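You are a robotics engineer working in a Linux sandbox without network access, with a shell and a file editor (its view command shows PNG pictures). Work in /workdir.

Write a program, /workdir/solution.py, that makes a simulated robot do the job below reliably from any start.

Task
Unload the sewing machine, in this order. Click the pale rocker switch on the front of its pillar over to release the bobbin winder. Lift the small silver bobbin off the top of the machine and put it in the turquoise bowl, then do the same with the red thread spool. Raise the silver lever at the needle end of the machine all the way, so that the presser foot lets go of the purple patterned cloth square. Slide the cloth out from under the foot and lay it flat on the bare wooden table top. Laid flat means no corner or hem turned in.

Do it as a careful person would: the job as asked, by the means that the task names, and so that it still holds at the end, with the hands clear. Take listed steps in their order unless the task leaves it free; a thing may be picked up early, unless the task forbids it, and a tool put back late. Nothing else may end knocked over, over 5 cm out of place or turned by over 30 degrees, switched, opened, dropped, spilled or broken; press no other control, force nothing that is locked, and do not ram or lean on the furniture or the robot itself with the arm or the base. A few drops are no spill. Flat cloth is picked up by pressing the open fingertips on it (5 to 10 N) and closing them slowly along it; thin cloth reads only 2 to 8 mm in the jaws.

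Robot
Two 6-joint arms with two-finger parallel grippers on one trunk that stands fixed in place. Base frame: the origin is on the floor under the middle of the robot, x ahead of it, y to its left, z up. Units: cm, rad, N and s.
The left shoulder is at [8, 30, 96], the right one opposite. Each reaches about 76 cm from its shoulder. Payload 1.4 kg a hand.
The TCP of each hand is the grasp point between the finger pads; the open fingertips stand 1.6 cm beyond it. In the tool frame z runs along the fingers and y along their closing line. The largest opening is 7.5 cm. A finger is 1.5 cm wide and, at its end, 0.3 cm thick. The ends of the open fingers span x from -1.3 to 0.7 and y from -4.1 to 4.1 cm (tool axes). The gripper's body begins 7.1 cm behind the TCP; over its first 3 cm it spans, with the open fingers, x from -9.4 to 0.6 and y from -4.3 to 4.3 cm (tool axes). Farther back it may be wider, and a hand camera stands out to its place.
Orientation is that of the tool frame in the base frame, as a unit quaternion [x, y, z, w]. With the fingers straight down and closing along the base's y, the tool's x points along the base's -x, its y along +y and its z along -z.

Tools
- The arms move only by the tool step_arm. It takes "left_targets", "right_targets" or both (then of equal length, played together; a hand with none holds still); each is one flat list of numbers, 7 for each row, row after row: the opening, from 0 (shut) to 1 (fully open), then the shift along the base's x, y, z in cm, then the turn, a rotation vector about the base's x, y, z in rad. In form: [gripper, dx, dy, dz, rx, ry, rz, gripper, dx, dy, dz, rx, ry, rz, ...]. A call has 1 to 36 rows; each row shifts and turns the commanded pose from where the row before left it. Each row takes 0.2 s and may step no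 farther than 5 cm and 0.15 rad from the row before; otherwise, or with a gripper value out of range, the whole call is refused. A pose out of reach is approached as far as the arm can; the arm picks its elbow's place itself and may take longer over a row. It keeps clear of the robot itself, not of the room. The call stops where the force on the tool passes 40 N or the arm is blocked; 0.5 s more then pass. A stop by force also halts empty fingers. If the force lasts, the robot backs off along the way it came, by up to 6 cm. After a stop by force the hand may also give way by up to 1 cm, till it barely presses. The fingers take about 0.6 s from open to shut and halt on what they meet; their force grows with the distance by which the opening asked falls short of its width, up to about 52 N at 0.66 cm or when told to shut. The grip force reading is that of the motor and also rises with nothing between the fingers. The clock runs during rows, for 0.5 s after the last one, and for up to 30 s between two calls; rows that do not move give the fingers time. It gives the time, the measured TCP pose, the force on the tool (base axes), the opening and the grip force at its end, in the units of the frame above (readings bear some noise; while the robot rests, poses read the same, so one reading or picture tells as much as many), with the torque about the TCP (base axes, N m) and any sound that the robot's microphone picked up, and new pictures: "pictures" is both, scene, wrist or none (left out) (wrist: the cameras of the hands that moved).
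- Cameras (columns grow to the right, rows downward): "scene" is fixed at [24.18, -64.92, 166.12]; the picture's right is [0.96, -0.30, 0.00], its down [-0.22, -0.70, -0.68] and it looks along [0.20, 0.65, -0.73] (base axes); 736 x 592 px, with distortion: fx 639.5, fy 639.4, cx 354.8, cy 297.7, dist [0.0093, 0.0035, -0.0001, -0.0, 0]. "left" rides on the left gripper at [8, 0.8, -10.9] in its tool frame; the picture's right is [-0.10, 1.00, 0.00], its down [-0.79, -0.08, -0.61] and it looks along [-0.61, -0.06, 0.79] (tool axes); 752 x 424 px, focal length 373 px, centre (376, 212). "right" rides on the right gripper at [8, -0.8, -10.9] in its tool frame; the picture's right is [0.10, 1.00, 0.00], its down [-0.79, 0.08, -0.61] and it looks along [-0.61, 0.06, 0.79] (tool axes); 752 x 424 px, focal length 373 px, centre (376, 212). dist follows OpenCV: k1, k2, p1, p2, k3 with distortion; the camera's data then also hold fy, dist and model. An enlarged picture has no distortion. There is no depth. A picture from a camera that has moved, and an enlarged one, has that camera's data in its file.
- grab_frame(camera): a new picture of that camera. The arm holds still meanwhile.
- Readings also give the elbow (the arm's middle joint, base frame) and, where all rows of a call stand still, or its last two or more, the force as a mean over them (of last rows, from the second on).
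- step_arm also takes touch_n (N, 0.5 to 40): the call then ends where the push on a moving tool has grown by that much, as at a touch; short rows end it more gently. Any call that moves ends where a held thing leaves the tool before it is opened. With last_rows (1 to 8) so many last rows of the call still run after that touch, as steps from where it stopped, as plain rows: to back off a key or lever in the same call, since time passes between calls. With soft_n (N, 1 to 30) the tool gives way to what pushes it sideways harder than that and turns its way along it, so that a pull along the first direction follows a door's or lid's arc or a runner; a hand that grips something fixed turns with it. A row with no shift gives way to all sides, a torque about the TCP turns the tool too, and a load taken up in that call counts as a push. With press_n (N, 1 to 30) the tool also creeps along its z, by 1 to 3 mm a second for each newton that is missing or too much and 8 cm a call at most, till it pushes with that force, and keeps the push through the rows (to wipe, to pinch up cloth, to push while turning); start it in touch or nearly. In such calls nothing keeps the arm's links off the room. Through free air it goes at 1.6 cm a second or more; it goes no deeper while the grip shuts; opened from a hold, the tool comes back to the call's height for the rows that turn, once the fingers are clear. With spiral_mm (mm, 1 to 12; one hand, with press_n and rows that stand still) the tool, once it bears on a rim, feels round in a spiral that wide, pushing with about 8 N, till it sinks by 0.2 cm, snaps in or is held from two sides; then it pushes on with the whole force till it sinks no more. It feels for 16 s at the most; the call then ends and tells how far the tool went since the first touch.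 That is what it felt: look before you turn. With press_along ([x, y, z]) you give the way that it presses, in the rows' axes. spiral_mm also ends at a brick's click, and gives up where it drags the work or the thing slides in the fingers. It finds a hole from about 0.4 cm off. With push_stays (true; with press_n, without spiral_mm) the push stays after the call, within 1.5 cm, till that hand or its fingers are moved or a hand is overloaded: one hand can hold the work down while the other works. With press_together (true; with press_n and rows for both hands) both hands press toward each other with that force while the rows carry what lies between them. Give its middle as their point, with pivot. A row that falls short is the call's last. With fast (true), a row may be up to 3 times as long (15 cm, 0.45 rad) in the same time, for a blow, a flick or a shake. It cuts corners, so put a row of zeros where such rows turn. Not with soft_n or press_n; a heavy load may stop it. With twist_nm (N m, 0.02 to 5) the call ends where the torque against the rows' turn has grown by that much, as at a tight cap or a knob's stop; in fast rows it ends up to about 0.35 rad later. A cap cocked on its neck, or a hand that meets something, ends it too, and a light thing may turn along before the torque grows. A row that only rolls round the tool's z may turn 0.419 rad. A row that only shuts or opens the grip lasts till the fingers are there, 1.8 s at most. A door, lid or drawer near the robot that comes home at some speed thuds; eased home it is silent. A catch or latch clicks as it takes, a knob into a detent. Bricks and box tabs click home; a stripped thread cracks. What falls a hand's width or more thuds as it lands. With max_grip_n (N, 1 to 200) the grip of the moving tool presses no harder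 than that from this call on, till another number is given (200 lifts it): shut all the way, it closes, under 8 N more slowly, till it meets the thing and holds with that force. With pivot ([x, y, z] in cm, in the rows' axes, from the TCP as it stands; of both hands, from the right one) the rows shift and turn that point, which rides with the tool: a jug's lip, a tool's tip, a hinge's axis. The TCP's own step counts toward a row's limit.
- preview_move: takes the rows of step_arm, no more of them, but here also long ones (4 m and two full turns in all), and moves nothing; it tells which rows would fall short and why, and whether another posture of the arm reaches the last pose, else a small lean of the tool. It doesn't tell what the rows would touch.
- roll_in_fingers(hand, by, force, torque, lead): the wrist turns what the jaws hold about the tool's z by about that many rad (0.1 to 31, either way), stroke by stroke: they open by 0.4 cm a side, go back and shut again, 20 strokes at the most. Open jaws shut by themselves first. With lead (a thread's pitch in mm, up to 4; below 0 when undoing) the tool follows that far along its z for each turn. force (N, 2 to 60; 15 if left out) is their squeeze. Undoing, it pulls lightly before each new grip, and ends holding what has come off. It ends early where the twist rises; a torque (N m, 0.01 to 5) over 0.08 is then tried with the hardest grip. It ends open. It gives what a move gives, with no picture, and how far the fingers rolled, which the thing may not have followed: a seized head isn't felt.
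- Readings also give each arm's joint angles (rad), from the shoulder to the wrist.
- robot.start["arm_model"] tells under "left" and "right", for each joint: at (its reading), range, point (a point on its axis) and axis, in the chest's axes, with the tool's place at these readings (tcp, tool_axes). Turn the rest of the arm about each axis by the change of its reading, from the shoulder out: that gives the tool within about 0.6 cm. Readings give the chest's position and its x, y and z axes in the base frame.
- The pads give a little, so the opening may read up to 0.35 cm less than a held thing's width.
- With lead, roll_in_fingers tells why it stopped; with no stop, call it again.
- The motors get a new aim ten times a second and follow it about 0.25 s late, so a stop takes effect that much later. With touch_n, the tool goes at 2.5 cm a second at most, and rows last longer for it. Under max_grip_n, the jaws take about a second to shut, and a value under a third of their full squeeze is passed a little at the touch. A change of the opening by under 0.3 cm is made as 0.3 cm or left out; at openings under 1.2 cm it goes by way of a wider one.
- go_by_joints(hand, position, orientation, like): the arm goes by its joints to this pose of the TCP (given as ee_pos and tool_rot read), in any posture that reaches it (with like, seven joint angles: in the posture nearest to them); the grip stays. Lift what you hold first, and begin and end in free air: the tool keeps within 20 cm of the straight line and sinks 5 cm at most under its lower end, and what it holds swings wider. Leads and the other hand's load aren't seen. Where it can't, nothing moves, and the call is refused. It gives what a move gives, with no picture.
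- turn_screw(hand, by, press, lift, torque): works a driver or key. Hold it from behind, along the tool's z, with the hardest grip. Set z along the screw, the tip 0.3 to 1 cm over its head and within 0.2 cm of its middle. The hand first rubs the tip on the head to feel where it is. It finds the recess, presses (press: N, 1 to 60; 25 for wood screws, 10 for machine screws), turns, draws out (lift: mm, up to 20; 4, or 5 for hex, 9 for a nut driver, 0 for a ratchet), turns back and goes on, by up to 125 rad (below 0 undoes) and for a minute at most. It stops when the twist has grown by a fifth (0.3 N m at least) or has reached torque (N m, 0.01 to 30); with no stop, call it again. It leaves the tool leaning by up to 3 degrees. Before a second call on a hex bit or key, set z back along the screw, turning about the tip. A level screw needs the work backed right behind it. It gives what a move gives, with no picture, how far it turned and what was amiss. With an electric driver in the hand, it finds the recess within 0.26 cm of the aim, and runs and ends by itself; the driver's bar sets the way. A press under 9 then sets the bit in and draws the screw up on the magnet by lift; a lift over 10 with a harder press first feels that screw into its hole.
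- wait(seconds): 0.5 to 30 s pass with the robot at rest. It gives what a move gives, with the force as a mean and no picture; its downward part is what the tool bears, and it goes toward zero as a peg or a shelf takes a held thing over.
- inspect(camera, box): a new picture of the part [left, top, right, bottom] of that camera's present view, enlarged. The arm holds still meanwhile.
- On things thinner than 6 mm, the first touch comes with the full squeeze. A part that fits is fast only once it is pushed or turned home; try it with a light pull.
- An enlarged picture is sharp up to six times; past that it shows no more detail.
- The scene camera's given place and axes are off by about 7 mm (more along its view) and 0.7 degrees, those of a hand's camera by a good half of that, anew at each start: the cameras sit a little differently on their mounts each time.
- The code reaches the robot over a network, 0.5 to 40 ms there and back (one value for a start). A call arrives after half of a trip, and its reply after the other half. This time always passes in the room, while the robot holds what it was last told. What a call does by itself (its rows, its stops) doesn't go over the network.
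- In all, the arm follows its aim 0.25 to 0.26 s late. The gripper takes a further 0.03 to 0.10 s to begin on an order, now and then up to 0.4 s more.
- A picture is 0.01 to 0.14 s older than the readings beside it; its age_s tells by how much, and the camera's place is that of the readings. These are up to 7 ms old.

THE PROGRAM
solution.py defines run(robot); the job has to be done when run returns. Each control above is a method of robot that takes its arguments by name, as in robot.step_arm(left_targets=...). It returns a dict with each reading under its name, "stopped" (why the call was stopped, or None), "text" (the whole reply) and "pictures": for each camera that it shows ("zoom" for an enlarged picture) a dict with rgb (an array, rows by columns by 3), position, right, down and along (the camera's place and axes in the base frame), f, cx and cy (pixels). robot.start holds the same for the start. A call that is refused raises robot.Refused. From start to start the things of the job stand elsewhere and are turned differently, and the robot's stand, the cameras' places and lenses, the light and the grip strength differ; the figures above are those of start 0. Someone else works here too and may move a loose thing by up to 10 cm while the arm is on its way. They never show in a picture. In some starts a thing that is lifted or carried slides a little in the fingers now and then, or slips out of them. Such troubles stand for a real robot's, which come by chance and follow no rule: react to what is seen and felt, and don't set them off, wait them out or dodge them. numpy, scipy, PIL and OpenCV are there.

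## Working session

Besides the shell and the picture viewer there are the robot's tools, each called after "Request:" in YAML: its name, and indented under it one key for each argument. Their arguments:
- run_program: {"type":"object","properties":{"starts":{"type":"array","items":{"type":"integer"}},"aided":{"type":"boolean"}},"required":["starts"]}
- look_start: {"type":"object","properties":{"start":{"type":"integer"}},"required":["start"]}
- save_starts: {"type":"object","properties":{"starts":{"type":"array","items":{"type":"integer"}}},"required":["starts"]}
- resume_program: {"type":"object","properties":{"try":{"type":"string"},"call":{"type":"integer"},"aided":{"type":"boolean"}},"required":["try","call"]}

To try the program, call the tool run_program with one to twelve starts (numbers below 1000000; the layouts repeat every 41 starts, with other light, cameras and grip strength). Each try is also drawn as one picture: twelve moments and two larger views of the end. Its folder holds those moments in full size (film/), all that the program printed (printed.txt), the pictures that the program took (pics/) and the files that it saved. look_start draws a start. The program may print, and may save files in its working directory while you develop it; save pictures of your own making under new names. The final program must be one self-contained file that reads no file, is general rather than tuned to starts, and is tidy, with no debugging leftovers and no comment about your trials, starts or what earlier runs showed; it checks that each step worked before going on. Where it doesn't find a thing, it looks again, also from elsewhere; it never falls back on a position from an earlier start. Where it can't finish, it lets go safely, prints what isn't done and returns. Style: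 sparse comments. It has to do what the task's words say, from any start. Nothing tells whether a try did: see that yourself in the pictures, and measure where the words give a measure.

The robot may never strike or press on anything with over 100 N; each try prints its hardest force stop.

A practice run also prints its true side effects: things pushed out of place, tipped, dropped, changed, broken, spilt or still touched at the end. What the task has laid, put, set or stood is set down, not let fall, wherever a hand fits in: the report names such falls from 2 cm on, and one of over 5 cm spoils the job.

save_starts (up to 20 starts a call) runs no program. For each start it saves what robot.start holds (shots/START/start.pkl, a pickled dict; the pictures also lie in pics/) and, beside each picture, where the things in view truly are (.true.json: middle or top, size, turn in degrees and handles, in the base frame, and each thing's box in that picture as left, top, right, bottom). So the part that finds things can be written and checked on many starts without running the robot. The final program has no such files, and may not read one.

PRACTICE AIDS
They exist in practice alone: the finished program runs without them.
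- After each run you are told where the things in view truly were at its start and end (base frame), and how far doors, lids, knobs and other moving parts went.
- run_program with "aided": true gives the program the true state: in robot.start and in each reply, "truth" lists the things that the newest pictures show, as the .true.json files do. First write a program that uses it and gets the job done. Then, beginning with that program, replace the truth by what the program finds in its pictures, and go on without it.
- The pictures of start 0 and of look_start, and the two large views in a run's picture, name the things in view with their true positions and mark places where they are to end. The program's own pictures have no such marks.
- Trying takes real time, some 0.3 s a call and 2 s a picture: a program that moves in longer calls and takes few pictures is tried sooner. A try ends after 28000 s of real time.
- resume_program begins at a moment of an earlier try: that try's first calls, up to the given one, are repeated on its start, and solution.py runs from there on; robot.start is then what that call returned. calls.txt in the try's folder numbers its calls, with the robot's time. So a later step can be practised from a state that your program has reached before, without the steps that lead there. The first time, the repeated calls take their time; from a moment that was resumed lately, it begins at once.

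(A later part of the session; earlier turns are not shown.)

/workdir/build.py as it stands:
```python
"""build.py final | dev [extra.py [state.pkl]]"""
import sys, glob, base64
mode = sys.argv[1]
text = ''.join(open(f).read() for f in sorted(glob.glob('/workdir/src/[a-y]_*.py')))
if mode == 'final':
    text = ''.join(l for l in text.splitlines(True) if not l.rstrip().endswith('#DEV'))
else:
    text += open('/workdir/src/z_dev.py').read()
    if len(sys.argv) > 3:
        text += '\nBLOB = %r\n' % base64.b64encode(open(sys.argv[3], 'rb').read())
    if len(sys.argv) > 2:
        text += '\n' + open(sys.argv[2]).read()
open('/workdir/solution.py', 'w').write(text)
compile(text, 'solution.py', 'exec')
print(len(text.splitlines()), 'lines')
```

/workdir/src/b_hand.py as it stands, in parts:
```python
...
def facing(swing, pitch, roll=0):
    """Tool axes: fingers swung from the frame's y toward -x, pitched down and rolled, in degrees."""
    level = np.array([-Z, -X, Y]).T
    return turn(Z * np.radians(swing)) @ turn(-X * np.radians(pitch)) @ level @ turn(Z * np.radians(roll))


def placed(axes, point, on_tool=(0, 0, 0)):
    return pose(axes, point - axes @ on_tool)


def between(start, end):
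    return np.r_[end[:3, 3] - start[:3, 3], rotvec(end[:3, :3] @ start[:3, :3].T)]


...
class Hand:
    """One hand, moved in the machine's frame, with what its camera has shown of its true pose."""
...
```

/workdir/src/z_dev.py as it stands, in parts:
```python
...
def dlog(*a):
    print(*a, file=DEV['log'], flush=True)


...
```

```bash
cd /workdir && grep -av "  err " runs/032_start11/dev.txt | awk '/STATE 6/{f=1} /RETRY/{if(f)n++} f&&n==2{print}' | cut -c1-190; echo;  grep -av "  err " runs/032_start7/dev.txt | awk '/STATE 6/{f=1} /RETRY/{if(f)n++} f&&n==4{print}' | cut -c1-190
```

```text
RETRY
  chose (np.float64(0.053690235618209625), (-30, 80))
t206.7 l 9 d [-3.55 -3.14 19.28] 4  -> [-47.9  -12.34  24.92] pitch 80 w 7.48 g 0.1 F [-1.35  1.48 -2.3 ] 
  look v55 q 0.94 moved [-0.1   0.08 -0.07] joints [-0.5  0.2  0.3  2.4  0.7  4.1] at [-48.01 -12.26  24.83]
  CLOTH [[-48.3, -4.8, 0.7], [-38.0, -10.6, 0.7], [-34.6, 1.9, 0.7], [-47.0, 3.1, 0.7]] sides [ 8.05 11.81 12.93 12.47] spot [-42.2   -6.55   0.7 ]
  TRUTH unsewn pot holder [-41.93  -3.32   0.4 ] {'lies_open': 1.0, 'top_z': 77.5} [[-49.3, -8.4, 1.2], [-37.7, -10.5, 0.3], [-34.4, 1.7, 0.5], [-47.0, 3.3, 0.3]]
  FLAT 0.70000000000001 0.7579660813239308 1.1923758863035414
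  chose (np.float64(0.15357783661805796), (-30, 85))
  chose (np.float64(0.17357783661805684), (-30, 85))
t208.5 l 11 d [  9.29  -0.04 -18.81] 4  -> [-46.91 -11.32  11.65] pitch 83 w 3.98 g 0.0 F [ 0.22 -1.34  1.2 ] 
   TEXT ["left hand out of reach, approached as far as the arm can: row 5 (row 5: the arm would meet the robot's body; short by 0.6 cm and 0.0 rad)"]
t209.2 l 5 d [ 7.32  0.3  -5.6 ] 2  -> [-46.99 -11.28  11.5 ] pitch 83 w 3.98 g 0.2 F [-0.2  -2.05  2.8 ] 
   TEXT ["left hand out of reach, approached as far as the arm can: row 1 (row 1: the arm would meet the robot's body; short by 2.8 cm and 0.017 rad)"]
t210.0 l 5 d [ 7.34  0.22 -5.45] 1  -> [-46.99 -11.28  11.5 ] pitch 83 w 3.98 g 0.0 F [-0.21 -1.49  0.7 ] 
   TEXT ["left hand out of reach, approached as far as the arm can: row 1 (row 1: the arm would meet the robot's body; short by 3.1 cm and 0.017 rad)"]
t210.7 l 5 d [ 7.34  0.22 -5.45] 1  -> [-46.99 -11.28  11.5 ] pitch 83 w 3.98 g 0.0 F [ 0.29 -1.7   0.9 ] 
   TEXT ["left hand out of reach, approached as far as the arm can: row 1 (row 1: the arm would meet the robot's body; short by 3.0 cm and 0.017 rad)"]
t211.4 l 5 d [ 7.34  0.22 -5.45] 1  -> [-46.99 -11.28  11.5 ] pitch 83 w 3.98 g 0.1 F [-0.14 -0.57  2.3 ] 
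   TEXT ["left hand out of reach, approached as far as the arm can: row 1 (row 1: the arm would meet the robot's body; short by 2.9 cm and 0.017 rad)"]
t212.1 l 5 d [ 7.34  0.22 -5.45] 1  -> [-46.99 -11.28  11.49] pitch 83 w 3.98 g 0.0 F [-0.28 -0.43  1.7 ] 
   TEXT ["left hand out of reach, approached as far as the arm can: row 1 (row 1: the arm would meet the robot's body; short by 3.0 cm and 0.017 rad)"]
t212.9 l 5 d [ 7.34  0.21 -5.44] 1  -> [-46.99 -11.28  11.49] pitch 83 w 3.98 g 0.1 F [ 0.29 -1.7   1.9 ] 
   TEXT ["left hand out of reach, approached as far as the arm can: row 1 (row 1: the arm would meet the robot's body; short by 3.0 cm and 0.017 rad)"]
  look v58 q 0.76 moved [-0.02  0.01 -0.05] joints [-0.5  0.2  0.4  2.4  0.7  4.1] at [-46.99 -11.28  11.44]
t213.7 l 10 d [ 7.59  0.29 -8.43] 1  -> [-46.99 -11.28  11.44] pitch 83 w 3.98 g 0.1 F [ 0.36 -2.47  1.3 ] 
   TEXT ["left hand out of reach, approached as far as the arm can: row 1 (row 1: the arm would meet the robot's body; short by 1.5 cm and 0.017 rad)"]
t214.4 l 10 d [ 7.59  0.29 -8.43] 1  -> [-47.   -11.29  11.44] pitch 83 w 3.98 g 0.0 F [-0.63 -1.91  1.4 ] 
   TEXT ["left hand out of reach, approached as far as the arm can: row 1 (row 1: the arm would meet the robot's body; short by 1.5 cm and 0.017 rad)"]
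t215.2 l 10 d [ 7.6   0.29 -8.43] 1  -> [-47.   -11.29  11.43] pitch 83 w 3.98 g 0.1 F [-0.49 -1.91  2.2 ] 
   TEXT ["left hand out of reach, approached as far as the arm can: row 1 (row 1: the arm would meet the robot's body; short by 1.5 cm and 0.017 rad)"]
t215.9 l 10 d [ 7.6   0.29 -8.42] 1  -> [-47.   -11.28  11.43] pitch 83 w 3.98 g 0.0 F [-0.14 -1.13  1.6 ] 
   TEXT ["left hand out of reach, approached as far as the arm can: row 1 (row 1: the arm would meet the robot's body; short by 1.5 cm and 0.017 rad)"]
t216.6 l 10 d [ 7.6   0.28 -8.42] 1  -> [-47.   -11.28  11.43] pitch 83 w 3.98 g 0.0 F [-0.21 -1.49  2.3 ] 
   TEXT ["left hand out of reach, approached as far as the arm can: row 1 (row 1: the arm would meet the robot's body; short by 1.4 cm and 0.017 rad)"]
t217.3 l 10 d [ 7.6   0.28 -8.42] 1  -> [-47.   -11.28  11.43] pitch 83 w 3.98 g 0.0 F [-0.28 -0.71  1.7 ] 
   TEXT ["left hand out of reach, approached as far as the arm can: row 1 (row 1: the arm would meet the robot's body; short by 1.4 cm and 0.017 rad)"]
  look v59 q 0.76 moved [-0.    0.02 -0.01] joints [-0.5  0.2  0.4  2.4  0.7  4.1] at [-47.01 -11.27  11.43]
t218.2 l 10 d [ 7.59  0.27 -8.42] 1  -> [-47.01 -11.27  11.42] pitch 83 w 3.98 g 0.1 F [-0.27 -1.84  2.2 ] 
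   TEXT ["left hand out of reach, approached as far as the arm can: row 1 (row 1: the arm would meet the robot's body; short by 1.5 cm and 0.017 rad)"]
t218.9 l 10 d [ 7.59  0.27 -8.41] 1  -> [-47.01 -11.27  11.42] pitch 83 w 3.98 g 0.0 F [-0.14 -0.99  1.6 ] 
   TEXT ["left hand out of reach, approached as far as the arm can: row 1 (row 1: the arm would meet the robot's body; short by 1.5 cm and 0.017 rad)"]
t219.6 l 10 d [ 7.59  0.27 -8.41] 1  -> [-47.02 -11.27  11.42] pitch 83 w 3.98 g 0.1 F [-0.35 -1.06  1.2 ] 
   TEXT ["left hand out of reach, approached as far as the arm can: row 1 (row 1: the arm would meet the robot's body; short by 1.5 cm and 0.017 rad)"]
t220.3 l 10 d [ 7.6   0.26 -8.41] 1  -> [-47.02 -11.27  11.42] pitch 83 w 3.98 g 0.0 F [ 0.22 -2.19  1.3 ] 
   TEXT ["left hand out of reach, approached as far as the arm can: row 1 (row 1: the arm would meet the robot's body; short by 1.5 cm and 0.017 rad)"]
t221.1 l 10 d [ 7.6   0.26 -8.41] 1  -> [-47.02 -11.27  11.42] pitch 83 w 3.98 g 0.2 F [-0.84 -1.42  1.1 ] 
   TEXT ["left hand out of reach, approached as far as the arm can: row 1 (row 1: the arm would meet the robot's body; short by 1.5 cm and 0.017 rad)"]
t221.8 l 10 d [ 7.6   0.26 -8.41] 1  -> [-47.02 -11.27  11.41] pitch 83 w 3.98 g 0.0 F [-0.21 -1.49  1.2 ] 
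   TEXT ["left hand out of reach, approached as far as the arm can: row 1 (row 1: the arm would meet the robot's body; short by 1.4 cm and 0.017 rad)"]
  look v60 q 0.76 moved [-0.    0.01 -0.  ] joints [-0.5  0.2  0.4  2.4  0.7  4.1] at [-47.02 -11.26  11.41]
t222.6 l 10 d [ 7.59  0.25 -8.4 ] 1  -> [-47.02 -11.26  11.41] pitch 83 w 3.98 g 0.0 F [ 0.07 -0.21  0.7 ] 
   TEXT ["left hand out of reach, approached as far as the arm can: row 1 (row 1: the arm would meet the robot's body; short by 1.6 cm and 0.017 rad)"]
t223.3 l 10 d [ 7.59  0.25 -8.4 ] 1  -> [-47.02 -11.26  11.41] pitch 83 w 3.98 g 0.0 F [ 0.93 -1.76  2.2 ] 
   TEXT ["left hand out of reach, approached as far as the arm can: row 1 (row 1: the arm would meet the robot's body; short by 1.5 cm and 0.017 rad)"]
t224.1 l 10 d [ 7.59  0.25 -8.4 ] 1  -> [-47.03 -11.26  11.41] pitch 83 w 3.98 g 0.1 F [-0.06 -1.49  0.4 ] 
   TEXT ["left hand out of reach, approached as far as the arm can: row 1 (row 1: the arm would meet the robot's body; short by 1.5 cm and 0.017 rad)"]
t224.8 l 10 d [ 7.6   0.24 -8.4 ] 1  -> [-47.03 -11.26  11.41] pitch 83 w 3.98 g 0.1 F [-0.07 -1.06  0.7 ] 
   TEXT ["left hand out of reach, approached as far as the arm can: row 1 (row 1: the arm would meet the robot's body; short by 1.5 cm and 0.017 rad)"]
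t225.5 l 10 d [ 7.6   0.24 -8.4 ] 1  -> [-47.03 -11.26  11.4 ] pitch 83 w 3.98 g 0.0 F [-0.35 -1.06  1.7 ] 
   TEXT ["left hand out of reach, approached as far as the arm can: row 1 (row 1: the arm would meet the robot's body; short by 1.5 cm and 0.017 rad)"]
t226.2 l 10 d [ 7.6   0.24 -8.39] 1  -> [-47.03 -11.26  11.4 ] pitch 83 w 3.98 g 0.1 F [ 0.64 -0.35  0.5 ] 
   TEXT ["left hand out of reach, approached as far as the arm can: row 1 (row 1: the arm would meet the robot's body; short by 1.5 cm and 0.017 rad)"]
  look v61 q 0.76 moved [-0.    0.01 -0.  ] joints [-0.5  0.2  0.4  2.4  0.7  4.2] at [-47.03 -11.25  11.4 ]
t227.1 l 10 d [ 7.6   0.24 -8.39] 1  -> [-47.03 -11.25  11.4 ] pitch 83 w 3.98 g 0.1 F [-0.28 -1.7   0.7 ] 
   TEXT ["left hand out of reach, approached as far as the arm can: row 1 (row 1: the arm would meet the robot's body; short by 1.5 cm and 0.017 rad)"]
t227.8 l 10 d [ 7.6   0.24 -8.39] 1  -> [-47.03 -11.25  11.4 ] pitch 83 w 3.98 g 0.0 F [-0.07 -1.2   0.8 ] 
   TEXT ["left hand out of reach, approached as far as the arm can: row 1 (row 1: the arm would meet the robot's body; short by 1.5 cm and 0.017 rad)"]
t228.5 l 10 d [ 7.6   0.24 -8.39] 1  -> [-47.03 -11.25  11.4 ] pitch 83 w 3.98 g 0.1 F [ 0.01 -1.56  0.2 ] 
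   TEXT ["left hand out of reach, approached as far as the arm can: row 1 (row 1: the arm would meet the robot's body; short by 1.4 cm and 0.017 rad)"]
t229.2 l 10 d [ 7.6   0.24 -8.39] 1  -> [-47.01 -11.23  11.41] pitch 83 w 3.98 g 0.0 F [ 0.29 -0.99  1.2 ] 
   TEXT ["left hand out of reach, approached as far as the arm can: row 1 (row 1: the arm would meet the robot's body; short by 1.5 cm and 0.017 rad)"]
t230.0 l 10 d [ 7.57  0.24 -8.4 ] 1  -> [-47.02 -11.23  11.41] pitch 83 w 3.98 g 0.1 F [-0.14 -1.13  1.  ] 
   TEXT ["left hand out of reach, approached as far as the arm can: row 1 (row 1: the arm would meet the robot's body; short by 1.5 cm and 0.017 rad)"]
t230.7 l 10 d [ 7.58  0.24 -8.4 ] 1  -> [-47.02 -11.23  11.41] pitch 83 w 3.98 g 0.1 F [-0.21 -1.34  1.7 ] 
   TEXT ["left hand out of reach, approached as far as the arm can: row 1 (row 1: the arm would meet the robot's body; short by 1.5 cm and 0.017 rad)"]
  look v62 q 0.76 moved [-0.   -0.   -0.02] joints [-0.5  0.2  0.4  2.4  0.7  4.2] at [-47.02 -11.24  11.39]
t231.5 l 10 d [ 7.58  0.24 -8.38] 1  -> [-47.02 -11.24  11.39] pitch 83 w 3.98 g 0.0 F [-0.49 -0.36  0.8 ] 
   TEXT ["left hand out of reach, approached as far as the arm can: row 1 (row 1: the arm would meet the robot's body; short by 1.6 cm and 0.017 rad)"]
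t232.2 l 10 d [ 7.58  0.24 -8.38] 1  -> [-47.02 -11.24  11.39] pitch 83 w 3.98 g 0.2 F [-1.13 -1.    0.7 ] 
   TEXT ["left hand out of reach, approached as far as the arm can: row 1 (row 1: the arm would meet the robot's body; short by 1.5 cm and 0.017 rad)"]
t232.9 l 10 d [ 7.58  0.24 -8.38] 1  -> [-47.02 -11.24  11.39] pitch 83 w 3.98 g 0.1 F [ 0.01 -1.7   1.2 ] 
   TEXT ["left hand out of reach, approached as far as the arm can: row 1 (row 1: the arm would meet the robot's body; short by 1.4 cm and 0.017 rad)"]
t233.7 l 10 d [ 7.58  0.24 -8.38] 1  -> [-47.02 -11.24  11.38] pitch 83 w 3.98 g 0.1 F [ 0.78 -0.49  1.6 ] 
   TEXT ["left hand out of reach, approached as far as the arm can: row 1 (row 1: the arm would meet the robot's body; short by 1.5 cm and 0.017 rad)"]
t234.4 l 10 d [ 7.58  0.24 -8.37] 1  -> [-47.02 -11.24  11.38] pitch 83 w 3.98 g 0.0 F [-1.2  -1.21 -0.2 ] 
   TEXT ["left hand out of reach, approached as far as the arm can: row 1 (row 1: the arm would meet the robot's body; short by 1.5 cm and 0.017 rad)"]
t235.1 l 10 d [ 7.58  0.24 -8.37] 1  -> [-47.03 -11.23  11.38] pitch 83 w 3.98 g 0.0 F [-0.63 -0.36  1.4 ] 
   TEXT ["left hand out of reach, approached as far as the arm can: row 1 (row 1: the arm would meet the robot's body; short by 1.4 cm and 0.017 rad)"]
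  look v63 q 0.75 moved [ 0.01 -0.    0.02] joints [-0.5  0.2  0.4  2.4  0.7  4.2] at [-47.02 -11.24  11.4 ]
t235.9 l 6 d [ 7.56  0.22 -9.39] 1  -> [-47.02 -11.25  11.4 ] pitch 83 w 3.98 g 0.0 F [ 0.29 -0.85  0.8 ] 
   TEXT ["left hand out of reach, approached as far as the arm can: row 1 (row 1: the arm would meet the robot's body; short by 3.0 cm and 0.017 rad)"]
t237.7 l 6 d [-0.61  0.74 -0.75] 2  -> [-47.07 -11.27  11.35] pitch 83 w 3.98 g 0.0 F [-0.07 -1.06  0.7 ] 
t241.3 l 14 d [0. 0. 0.] 0 {'max_grip_n': 200} -> [-47.06 -11.31  11.3 ] pitch 84 w 0.0 g 46.2 F [-0.85 -0.71 -0.7 ] 
t243.0 l 6 d [ 0.61 -0.74  0.74] 2  -> [-46.5  -11.34  11.69] pitch 83 w 0.0 g 46.2 F [ 1.   -2.12 -1.4 ] 
=== STATE pinched12 time 132.0 243.0
t244.6 l 3 d [0. 0. 0.] 0  -> [-46.42 -11.38  11.77] pitch 83 w 4.54 g 0.1 F [-0.    0.14 -1.  ] 
t245.9 l 7 d [-12.49  -0.08  13.53] 1  -> [-52.4  -17.54  22.04] pitch 81 w 4.54 g 0.1 F [ 0.92  0.92 -3.2 ] 
   TEXT ['left hand out of reach, approached as far as the arm can: row 4 (row 4: joint 4 at its end (1 is at the shoulder); short by 1.4 cm and 0.0 rad)']

RETRY
  chose (np.float64(0.17573763000925835), (-45, 75))
t297.2 l 9 d [-6.54  1.96 17.89] 32  -> [-54.83 -11.65  24.04] pitch 75 w 7.47 g 0.1 F [ 1.35 -0.63  1.3 ] 
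  look v74 q 0.99 moved [-0.01  0.01 -0.  ] joints [-0.1  0.2 -0.3  1.8  0.7  1.2] at [-54.85 -11.63  24.  ]
  CLOTH [[-51.2, 3.4, 0.7], [-53.2, -8.7, 0.7], [-41.5, -9.8, 0.7], [-39.0, 1.9, 0.7]] sides [12.31 12.26 11.8  11.92] spot [-49.78  -6.27   0.7 ]
  TRUTH unsewn pot holder [-45.89  -3.18   0.4 ] {'lies_open': 0.99, 'top_z': 77.2} [[-52.9, -8.9, 0.4], [-41.1, -9.8, 0.3], [-38.7, 2.2, 0.3], [-51.1, 3.5, 0.3]]
  FLAT 0.7000000000000028 0.8866961998569595 1.1137085760386278
  chose (np.float64(0.17186033663245864), (-30, 85))
  chose (np.float64(0.19186033663245752), (-30, 85))
t298.5 l 11 d [  8.25   0.33 -17.88] 18  -> [-54.46 -11.08  17.5 ] pitch 78 w 3.96 g 0.0 F [-0.14 -0.14  2.9 ] 
   TEXT ["left hand out of reach, approached as far as the arm can: row 3 (row 3: the arm would meet the robot's body; short by 1.2 cm and 0.017 rad)"]
t299.2 l 7 d [  7.47   0.2  -11.1 ] 11  -> [-54.56 -11.06  17.29] pitch 78 w 3.96 g 0.0 F [ 0.78 -0.49  2.5 ] 
   TEXT ["left hand out of reach, approached as far as the arm can: row 1 (row 1: the arm would meet the robot's body; short by 2.6 cm and 0.035 rad)"]
t299.9 l 7 d [  7.53   0.12 -10.88] 10  -> [-54.56 -11.06  17.29] pitch 78 w 3.96 g 0.0 F [ 0.72 -1.13  0.7 ] 
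   TEXT ["left hand out of reach, approached as far as the arm can: row 1 (row 1: the arm would meet the robot's body; short by 2.6 cm and 0.035 rad)"]
t300.7 l 7 d [  7.53   0.12 -10.88] 10  -> [-54.57 -11.07  17.28] pitch 78 w 3.96 g 0.1 F [ 0.15 -0.85  1.9 ] 
   TEXT ["left hand out of reach, approached as far as the arm can: row 1 (row 1: the arm would meet the robot's body; short by 2.6 cm and 0.035 rad)"]
t301.4 l 7 d [  7.54   0.12 -10.87] 10  -> [-54.57 -11.07  17.28] pitch 78 w 3.96 g 0.1 F [ 1.   -1.97 -0.1 ] 
   TEXT ["left hand out of reach, approached as far as the arm can: row 1 (row 1: the arm would meet the robot's body; short by 2.7 cm and 0.035 rad)"]
t302.1 l 7 d [  7.54   0.12 -10.87] 10  -> [-54.57 -11.07  17.28] pitch 78 w 3.96 g 0.0 F [ 0.5 -1.2  1.8] 
   TEXT ["left hand out of reach, approached as far as the arm can: row 1 (row 1: the arm would meet the robot's body; short by 2.6 cm and 0.035 rad)"]
t302.8 l 7 d [  7.54   0.12 -10.87] 10  -> [-54.57 -11.07  17.27] pitch 78 w 3.96 g 0.1 F [ 0.5  -0.35  1.9 ] 
   TEXT ["left hand out of reach, approached as far as the arm can: row 1 (row 1: the arm would meet the robot's body; short by 2.6 cm and 0.035 rad)"]
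  look v77 q 0.85 moved [ 0.03 -0.02  0.07] joints [-0.1  0.2 -0.3  1.8  0.7  1.2] at [-54.54 -11.09  17.33]
t303.6 l 13 d [  7.69   0.2  -13.92] 11  -> [-54.55 -11.08  17.33] pitch 78 w 3.96 g 0.0 F [ 0.15 -0.56  1.  ] 
   TEXT ["left hand out of reach, approached as far as the arm can: row 1 (row 1: the arm would meet the robot's body; short by 1.4 cm and 0.017 rad)"]
t304.4 l 13 d [  7.69   0.19 -13.92] 11  -> [-54.55 -11.08  17.33] pitch 78 w 3.96 g 0.1 F [0.14 0.14 2.2 ] 
   TEXT ["left hand out of reach, approached as far as the arm can: row 1 (row 1: the arm would meet the robot's body; short by 1.4 cm and 0.017 rad)"]
t305.1 l 13 d [  7.69   0.19 -13.92] 11  -> [-54.55 -11.09  17.33] pitch 78 w 3.96 g 0.0 F [ 1.07 -1.19  1.  ] 
   TEXT ["left hand out of reach, approached as far as the arm can: row 1 (row 1: the arm would meet the robot's body; short by 1.4 cm and 0.017 rad)"]
t305.8 l 13 d [  7.7    0.19 -13.92] 11  -> [-54.55 -11.09  17.32] pitch 78 w 3.96 g 0.0 F [ 1.   -1.27  1.5 ] 
   TEXT ["left hand out of reach, approached as far as the arm can: row 1 (row 1: the arm would meet the robot's body; short by 1.4 cm and 0.017 rad)"]
t306.5 l 13 d [  7.7    0.19 -13.91] 11  -> [-54.55 -11.09  17.32] pitch 78 w 3.96 g 0.1 F [ 0.29 -0.42  1.2 ] 
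   TEXT ["left hand out of reach, approached as far as the arm can: row 1 (row 1: the arm would meet the robot's body; short by 1.4 cm and 0.017 rad)"]
t307.2 l 13 d [  7.7    0.19 -13.91] 11  -> [-54.55 -11.09  17.32] pitch 78 w 3.96 g 0.0 F [ 0.92 -0.06  1.6 ] 
   TEXT ["left hand out of reach, approached as far as the arm can: row 1 (row 1: the arm would meet the robot's body; short by 1.5 cm and 0.017 rad)"]
  look v78 q 0.83 moved [ 0.02 -0.01  0.  ] joints [-0.1  0.2 -0.3  1.8  0.7  1.2] at [-54.54 -11.1   17.32]
t308.0 l 13 d [  7.69   0.21 -13.91] 11  -> [-54.54 -11.1   17.32] pitch 78 w 3.96 g 0.0 F [ 0.36 -1.2   1.1 ] 
   TEXT ["left hand out of reach, approached as far as the arm can: row 1 (row 1: the arm would meet the robot's body; short by 1.4 cm and 0.017 rad)"]
t308.7 l 13 d [  7.69   0.21 -13.91] 11  -> [-54.54 -11.1   17.31] pitch 78 w 3.96 g 0.1 F [ 0.92 -0.21  1.3 ] 
   TEXT ["left hand out of reach, approached as far as the arm can: row 1 (row 1: the arm would meet the robot's body; short by 1.4 cm and 0.017 rad)"]
t309.5 l 13 d [  7.69   0.21 -13.9 ] 11  -> [-54.54 -11.1   17.31] pitch 78 w 3.96 g 0.0 F [ 0.36 -1.34  1.4 ] 
   TEXT ["left hand out of reach, approached as far as the arm can: row 1 (row 1: the arm would meet the robot's body; short by 1.4 cm and 0.017 rad)"]
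t310.2 l 13 d [  7.69   0.21 -13.9 ] 11  -> [-54.55 -11.1   17.31] pitch 78 w 3.96 g 0.2 F [-0.48 -1.49  1.7 ] 
   TEXT ["left hand out of reach, approached as far as the arm can: row 1 (row 1: the arm would meet the robot's body; short by 1.5 cm and 0.017 rad)"]
t310.9 l 13 d [  7.7    0.21 -13.9 ] 11  -> [-54.55 -11.1   17.31] pitch 78 w 3.96 g 0.0 F [ 0.15 -1.55  1.9 ] 
   TEXT ["left hand out of reach, approached as far as the arm can: row 1 (row 1: the arm would meet the robot's body; short by 1.4 cm and 0.017 rad)"]
t311.6 l 13 d [  7.7    0.21 -13.9 ] 11  -> [-54.55 -11.1   17.31] pitch 78 w 3.96 g 0.1 F [ 0.85 -0.28  2.1 ] 
   TEXT ["left hand out of reach, approached as far as the arm can: row 1 (row 1: the arm would meet the robot's body; short by 1.4 cm and 0.017 rad)"]
  look v79 q 0.80 moved [ 0.01 -0.    0.01] joints [-0.1  0.2 -0.3  1.8  0.7  1.2] at [-54.54 -11.1   17.32]
t312.4 l 13 d [  7.69   0.21 -13.91] 11  -> [-54.54 -11.1   17.31] pitch 78 w 3.96 g 0.1 F [ 0.99 -0.56  1.4 ] 
   TEXT ["left hand out of reach, approached as far as the arm can: row 1 (row 1: the arm would meet the robot's body; short by 1.4 cm and 0.017 rad)"]
t313.1 l 13 d [  7.69   0.2  -13.9 ] 11  -> [-54.54 -11.1   17.31] pitch 78 w 3.96 g 0.2 F [-0.06 -1.2   1.4 ] 
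   TEXT ["left hand out of reach, approached as far as the arm can: row 1 (row 1: the arm would meet the robot's body; short by 1.4 cm and 0.017 rad)"]
t313.9 l 13 d [  7.69   0.2  -13.9 ] 11  -> [-54.54 -11.1   17.31] pitch 78 w 3.96 g 0.1 F [ 0.29 -0.85  0.8 ] 
   TEXT ["left hand out of reach, approached as far as the arm can: row 1 (row 1: the arm would meet the robot's body; short by 1.4 cm and 0.017 rad)"]
t314.6 l 13 d [  7.69   0.2  -13.9 ] 11  -> [-54.54 -11.1   17.31] pitch 78 w 3.96 g 0.0 F [ 0.71 -0.7   2.1 ] 
   TEXT ["left hand out of reach, approached as far as the arm can: row 1 (row 1: the arm would meet the robot's body; short by 1.4 cm and 0.017 rad)"]
t315.3 l 13 d [  7.69   0.2  -13.9 ] 11  -> [-54.54 -11.1   17.31] pitch 78 w 3.96 g 0.1 F [ 0.22 -0.49  0.6 ] 
   TEXT ["left hand out of reach, approached as far as the arm can: row 1 (row 1: the arm would meet the robot's body; short by 1.4 cm and 0.017 rad)"]
t316.0 l 13 d [  7.69   0.2  -13.9 ] 11  -> [-54.54 -11.1   17.31] pitch 78 w 3.96 g 0.2 F [ 0.43 -0.42  0.6 ] 
   TEXT ["left hand out of reach, approached as far as the arm can: row 1 (row 1: the arm would meet the robot's body; short by 1.4 cm and 0.017 rad)"]
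  look v80 q 0.83 moved [ 0.01 -0.   -0.  ] joints [-0.1  0.2 -0.3  1.8  0.7  1.2] at [-54.54 -11.1   17.3 ]
t316.8 l 13 d [  7.69   0.21 -13.89] 11  -> [-54.54 -11.1   17.3 ] pitch 78 w 3.96 g 0.0 F [-0.2  -1.06  1.5 ] 
   TEXT ["left hand out of reach, approached as far as the arm can: row 1 (row 1: the arm would meet the robot's body; short by 1.4 cm and 0.017 rad)"]
t317.5 l 13 d [  7.69   0.21 -13.89] 11  -> [-54.54 -11.1   17.3 ] pitch 78 w 3.96 g 0.1 F [-0.07  0.07  0.1 ] 
   TEXT ["left hand out of reach, approached as far as the arm can: row 1 (row 1: the arm would meet the robot's body; short by 1.5 cm and 0.017 rad)"]
t318.2 l 13 d [  7.69   0.21 -13.89] 11  -> [-54.54 -11.1   17.3 ] pitch 78 w 3.96 g 0.0 F [-0.98 -0.71  1.5 ] 
   TEXT ["left hand out of reach, approached as far as the arm can: row 1 (row 1: the arm would meet the robot's body; short by 1.4 cm and 0.017 rad)"]
t319.0 l 13 d [  7.69   0.21 -13.89] 11  -> [-54.54 -11.1   17.29] pitch 78 w 3.96 g 0.1 F [-0.63 -0.22  0.7 ] 
   TEXT ["left hand out of reach, approached as far as the arm can: row 1 (row 1: the arm would meet the robot's body; short by 1.4 cm and 0.017 rad)"]
t319.7 l 13 d [  7.69   0.21 -13.88] 11  -> [-54.54 -11.1   17.29] pitch 78 w 3.96 g 0.0 F [ 2.13 -0.69  1.4 ] 
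   TEXT ["left hand out of reach, approached as far as the arm can: row 1 (row 1: the arm would meet the robot's body; short by 1.5 cm and 0.017 rad)"]
t320.4 l 13 d [  7.69   0.21 -13.88] 11  -> [-54.54 -11.1   17.29] pitch 78 w 3.96 g 0.1 F [ 0.29 -0.99  2.  ] 
   TEXT ["left hand out of reach, approached as far as the arm can: row 1 (row 1: the arm would meet the robot's body; short by 1.4 cm and 0.017 rad)"]
  look v81 q 0.83 moved [ 0.   -0.   -0.01] joints [-0.1  0.2 -0.3  1.8  0.7  1.2] at [-54.54 -11.1   17.28]
t321.2 l 13 d [  7.69   0.21 -13.87] 11  -> [-54.54 -11.1   17.28] pitch 78 w 3.96 g 0.0 F [ 0.57 -0.56  0.4 ] 
   TEXT ["left hand out of reach, approached as far as the arm can: row 1 (row 1: the arm would meet the robot's body; short by 1.4 cm and 0.017 rad)"]
t321.9 l 13 d [  7.69   0.21 -13.87] 11  -> [-54.54 -11.11  17.28] pitch 78 w 3.96 g 0.0 F [-0.42 -0.85  0.7 ] 
   TEXT ["left hand out of reach, approached as far as the arm can: row 1 (row 1: the arm would meet the robot's body; short by 1.4 cm and 0.017 rad)"]
t322.6 l 13 d [  7.7    0.21 -13.87] 11  -> [-54.54 -11.11  17.28] pitch 78 w 3.96 g 0.1 F [ 0.   -0.28  0.7 ] 
   TEXT ["left hand out of reach, approached as far as the arm can: row 1 (row 1: the arm would meet the robot's body; short by 1.5 cm and 0.017 rad)"]
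t323.4 l 13 d [  7.7    0.21 -13.87] 11  -> [-54.54 -11.11  17.27] pitch 78 w 3.96 g 0.1 F [-0.85 -0.15  1.3 ] 
   TEXT ["left hand out of reach, approached as far as the arm can: row 1 (row 1: the arm would meet the robot's body; short by 1.4 cm and 0.017 rad)"]
t324.1 l 13 d [  7.7    0.21 -13.86] 11  -> [-54.54 -11.11  17.27] pitch 78 w 3.96 g 0.1 F [ 0.5  -0.49  0.8 ] 
   TEXT ["left hand out of reach, approached as far as the arm can: row 1 (row 1: the arm would meet the robot's body; short by 1.4 cm and 0.017 rad)"]
t324.8 l 13 d [  7.7    0.21 -13.86] 11  -> [-54.55 -11.1   17.27] pitch 78 w 3.96 g 0.1 F [-0.13 -1.13  0.2 ] 
   TEXT ["left hand out of reach, approached as far as the arm can: row 1 (row 1: the arm would meet the robot's body; short by 1.4 cm and 0.017 rad)"]
  look v82 q 0.83 moved [ 0. -0. -0.] joints [-0.1  0.2 -0.3  1.8  0.7  1.2] at [-54.55 -11.11  17.27]
t325.6 l 8 d [  7.71   0.2  -14.86] 11  -> [-54.55 -11.11  17.27] pitch 78 w 3.96 g 0.2 F [-0.13 -1.56  2.1 ] 
   TEXT ["left hand out of reach, approached as far as the arm can: row 1 (row 1: the arm would meet the robot's body; short by 2.8 cm and 0.017 rad)"]
t326.3 l 6 d [-1.06  0.36 -0.92] 3  -> [-54.55 -11.11  17.27] pitch 78 w 3.96 g 0.0 F [ 0.08 -0.78  1.  ] 
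   TEXT ["left hand out of reach, approached as far as the arm can: row 1 (row 1: the arm would meet the robot's body; short by 0.4 cm and 0.017 rad)"]
t330.0 l 14 d [0. 0. 0.] 0 {'max_grip_n': 200} -> [-54.5  -11.13  17.23] pitch 78 w 0.0 g 44.5 F [-0.    0.28 -0.6 ] 
t331.7 l 6 d [ 1.06 -0.36  0.92] 3  -> [-53.75 -10.79  17.8 ] pitch 76 w 0.0 g 44.1 F [-1.35  0.49 -2.7 ] 
=== STATE pinched14 time 132.2 331.7
t333.1 l 3 d [0. 0. 0.] 0  -> [-53.7  -10.79  17.84] pitch 76 w 4.48 g 0.1 F [-0.01  0.71 -2.7 ] 
t334.2 l 8 d [-12.47  -0.21  19.5 ] 11  -> [-57.08 -14.48  26.72] pitch 73 w 4.48 g 0.0 F [-0.02  3.39 -3.1 ] 
   TEXT ['left hand out of reach, approached as far as the arm can: row 3 (row 3: joint 4 at its end (1 is at the shoulder); short by 1.8 cm and 0.017 rad)']
```

```bash
cd /workdir && head -30 dev/reach.py; grep -a -h -B1 "meet the robot" runs/03[0-2]_start*/dev.txt | grep -a "^t" | awk '{print $2}' | sort | uniq -c; for d in runs/03[0-2]_start*; do n=$(grep -a -c "out of reach" $d/dev.txt); m=$(awk '/STATE 6/{exit} /out of reach/{n++} END{print n+0}' $d/dev.txt); echo -n "$(basename $d):$m/$n "; done
```

```text
import sys; sys.path.insert(0,'/workdir/dev')
from common import *
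exec(open('/workdir/src/a_vision.py').read()+open('/workdir/src/b_hand.py').read())
import types
def hands(s):
    d,t=load(s); o,yaw=mframe(t); r=types.SimpleNamespace(start=d)
    H={k:Hand(r,k) for k in('left','right')}
    for h in H.values(): h.machine=pose(turn(Z*yaw),np.r_[o,76])
    return H
LAY=[0,1,4,6,8,27,40,23,30]
if __name__=='__main__':
    import time
    print(facing(0,90).round(2), facing(-90,90).round(2))
    for s in LAY:
        h=hands(s)['right']; t0=time.time()
        print('layout',s,'bobbin; rows pitch -5..15, cols swing -40..10')
        for p in (-5,0,5,10,15):
            print(p,' '.join('%5.2f'%h.slack(placed(facing(a,p),BOBBIN_CUP+Z*0.25,(0.7,0,0.3))) for a in (-40,-30,-20,-10,0,10)))
    print(time.time()-t0)
    486 l
030_start1:0/0 030_start14:0/0 030_start23:0/0 030_start27:0/0 030_start30:0/0 030_start40:24/24 030_start6:0/0 030_start8:6/6 031_start14:0/0 031_start27:0/0 031_start40:0/0 032_start10:0/104 032_start11:0/120 032_start2:0/109 032_start27:0/0 032_start3:0/60 032_start5:0/0 032_start7:0/95 032_start9:0/0 
```

```bash
cd /workdir && cat > dev/x7.py <<'E'
import re
def run(robot):
    h = Hand(robot, 'left')
    for pitch in (60, 85, 110):
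        dlog('pitch', pitch, 'camera x at the limit; rows z of camera, cols y')
        for z in (82, 86, 90, 95, 100, 105, 110, 115):
            out = []
            for y in (-10, 0, 10, 20, 26, 32):
                axes = facing(-90, pitch)
                a = placed(axes, [32, y, z], h.mount[:3, 3])
                rows = np.r_[1, between(h.reading, a), np.tile([1, -2, 0, 0, 0, 0, 0], 17)]
                t = robot.preview_move(left_targets=rows.tolist())['text']
                m = re.search(r'row (\d+): ([^;]*); short by ([\d.]+)', t)
                if not m:
                    out.append('   -   ')
                else:
                    out.append('%5.1f%s' % (32 - 2 * (int(m[1]) - 1) + float(m[3]), ' B' if 'body' in m[2] else ' j' if 'joint' in m[2] else ' ?'))
            dlog(z, *out)
    dlog(t)
E
python3 build.py dev dev/x7.py
```

```text
1329 lines
```

Request:
run_program:
  starts: [0]

```text
start 0: the program ran to its end; ended at 0 s after 144 calls; force stops 0; side effects: none; picture: runs/035_start0/film.png
truly, at the start (base frame, cm): bobbin winder clutch middle [69.9, -15.0, 95.0], turned to 16.0 degrees (shut 0.0, open 16.0); bobbin middle [73.9, -13.1, 101.2], turned -135.0 degrees; turquoise bowl middle [60.3, -26.8, 78.5], turned -53.0 degrees; red thread spool middle [68.6, -7.8, 102.4], turned -135.0 degrees; presser foot lever middle [53.4, 9.1, 90.3], turned to 50.0 degrees (shut 0.0, open 50.0); unsewn pot holder middle [55.2, 3.2, 81.8], its own corners [[45.9, 3.6, 81.9], [54.7, -5.6, 81.8], [64.3, 2.8, 81.8], [55.5, 12.0, 81.8]], 100% lying open; mending table top [40.3, 21.9, 76.0], turned -45.0 degrees; iron heat dial middle [44.9, 35.7, 83.9], turned to 0.0 degrees (shut 0.0, open 270.0); iron middle [43.8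, 36.8, 83.6], turned -45.0 degrees; presser foot middle [56.3, 5.4, 83.7], slid to 1.2 (shut 0.0, open 1.2); thread tension knob middle [52.8, 2.6, 94.5], turned to 0.0 degrees (shut 0.0, open 240.0); iron cord middle [32.4, 59.9, 80.9]; blue thread spool middle [70.7, -35.4, 78.2], turned -135.0 degrees; stitch length knob middle [69.4, -15.4, 89.0], turned to 0.0 degrees (shut 0.0, open 180.0); sewing machine middle [65.1, -4.2, 88.7], turned -45.0 degrees; iron plug middle [34.5, 67.0, 99.0], turned -45.0 degrees
truly, at the end (base frame, cm): bobbin winder clutch middle [69.9, -15.0, 95.0], turned to 16.0 degrees (shut 0.0, open 16.0); bobbin middle [73.9, -13.1, 101.2], turned -135.0 degrees; turquoise bowl middle [60.3, -26.8, 78.5], turned -53.0 degrees; red thread spool middle [68.6, -7.8, 102.4], turned -135.0 degrees; presser foot lever middle [53.4, 9.1, 90.3], turned to 50.0 degrees (shut 0.0, open 50.0); unsewn pot holder middle [55.2, 3.2, 81.8], its own corners [[45.9, 3.6, 81.9], [54.7, -5.6, 81.8], [64.3, 2.8, 81.8], [55.5, 12.0, 81.8]], 100% lying open; mending table top [40.3, 21.9, 76.0], turned -45.0 degrees; iron heat dial middle [44.9, 35.7, 83.9], turned to 0.0 degrees (shut 0.0, open 270.0); iron middle [43.8, 36.8, 83.6], turned -45.0 degrees; presser foot middle [56.3, 5.4, 83.7], slid to 1.2 (shut 0.0, open 1.2); thread tension knob middle [52.8, 2.6, 94.5], turned to 0.0 degrees (shut 0.0, open 240.0); iron cord middle [32.4, 59.9, 80.9]; blue thread spool middle [70.7, -35.4, 78.2], turned -135.0 degrees; stitch length knob middle [69.4, -15.4, 89.0], turned to 0.0 degrees (shut 0.0, open 180.0); sewing machine middle [65.1, -4.2, 88.7], turned -45.0 degrees; iron plug middle [34.5, 67.0, 99.0], turned -45.0 degrees
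truly, parts that move: bobbin winder clutch turns from 0 (shut) to 16 (open) degrees: 16 at the start, 16 to 16 on the way, 16 at the end; presser foot lever turns from 0 (shut) to 50 (open) degrees: 50 at the start, 50 to 50 on the way, 50 at the end; iron heat dial turns from 0 (shut) to 270 (open) degrees: 0 at the start, 0 to 0 on the way, 0 at the end; presser foot slides from 0 (shut) to 12 (open) mm: 12 at the start, 12 to 12 on the way, 12 at the end; thread tension knob turns from 0 (shut) to 240 (open) degrees: 0 at the start, 0 to 0 on the way, 0 at the end; stitch length knob turns from 0 (shut) to 180 (open) degrees: 0 at the start, 0 to 0 on the way, 0 at the end
```

```bash
cd /workdir && cut -c1-600 $(ls -d runs/* | tail -1)/dev.txt | head -40
```

```text
pitch 60 camera x at the limit; rows z of camera, cols y
82  19.1 B  19.2 B  19.0 B  19.0 B  19.0 B  19.0 B
86  18.5 B  18.7 B  18.9 B  18.9 B  18.9 B  18.9 B
90   5.5 B   5.5 B   5.5 B   5.5 B  12.4 B  13.2 B
95    -      1.0 B    -      2.1 B  14.7 B  15.4 B
100  34.5 ?   1.0 B    -     -0.5 B  11.9 B  13.3 B
105  38.0 j   1.0 B    -     -0.9 j   0.6 j  -0.4 j
110  42.0 j   0.9 B   0.4 j   2.7 j   2.6 j   1.2 j
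115  46.8 j  38.1 j   8.0 j   7.1 j   6.1 j   5.1 j
pitch 85 camera x at the limit; rows z of camera, cols y
82  34.4 ?  18.9 B  18.7 B  18.9 B  18.9 B  18.9 B
86  34.5 ?  17.6 B  17.6 B  17.6 B  17.6 B  17.6 B
90  35.3 ?   8.7 B   8.8 B   8.9 B  11.6 B  12.5 B
95  36.7 j   8.3 B   8.4 B   8.4 B  14.1 B  15.0 B
100  39.0 j   0.8 B    -      3.1 B  12.1 B  13.7 B
105  42.5 j  33.3 j    -      1.1 B   4.6 B   7.9 B
110  46.4 j  38.5 j    -     -0.3 j   4.0 j   4.9 j
115  51.0 j  44.0 j  38.5 j  35.1 j  34.2 j  34.0 j
pitch 110 camera x at the limit; rows z of camera, cols y
82  39.7 j  18.2 B  18.2 B  18.1 B  18.1 B  18.1 B
86  39.4 j  13.1 B  13.2 B  17.3 B  17.3 B  17.3 B
90  39.9 j  12.6 B  12.6 B  12.7 B  12.5 B  12.5 B
95  41.4 j  13.9 B  14.0 B  13.9 B  13.9 B  14.6 B
100  44.3 j  35.5 j  14.0 B  13.9 B  13.9 B  14.2 B
105  47.6 j  39.9 j  34.1 j   5.8 B   8.9 B  11.6 B
110  51.4 j  44.6 j  39.2 j  35.7 j  34.7 j  34.3 j
115  55.1 j  48.8 j  43.4 j  39.7 j  38.3 j  38.0 j
left hand would fall short: row 1, 2, 3, 4, 5, 6, 7, 8, 9, 10, 11, 12, 13, 14, 15, 16, 17, 18 (row 1: joint 4 at its end (1 is at the shoulder); short by 6.0 cm and 0.157 rad; no clear posture reaches the last pose from here)
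```

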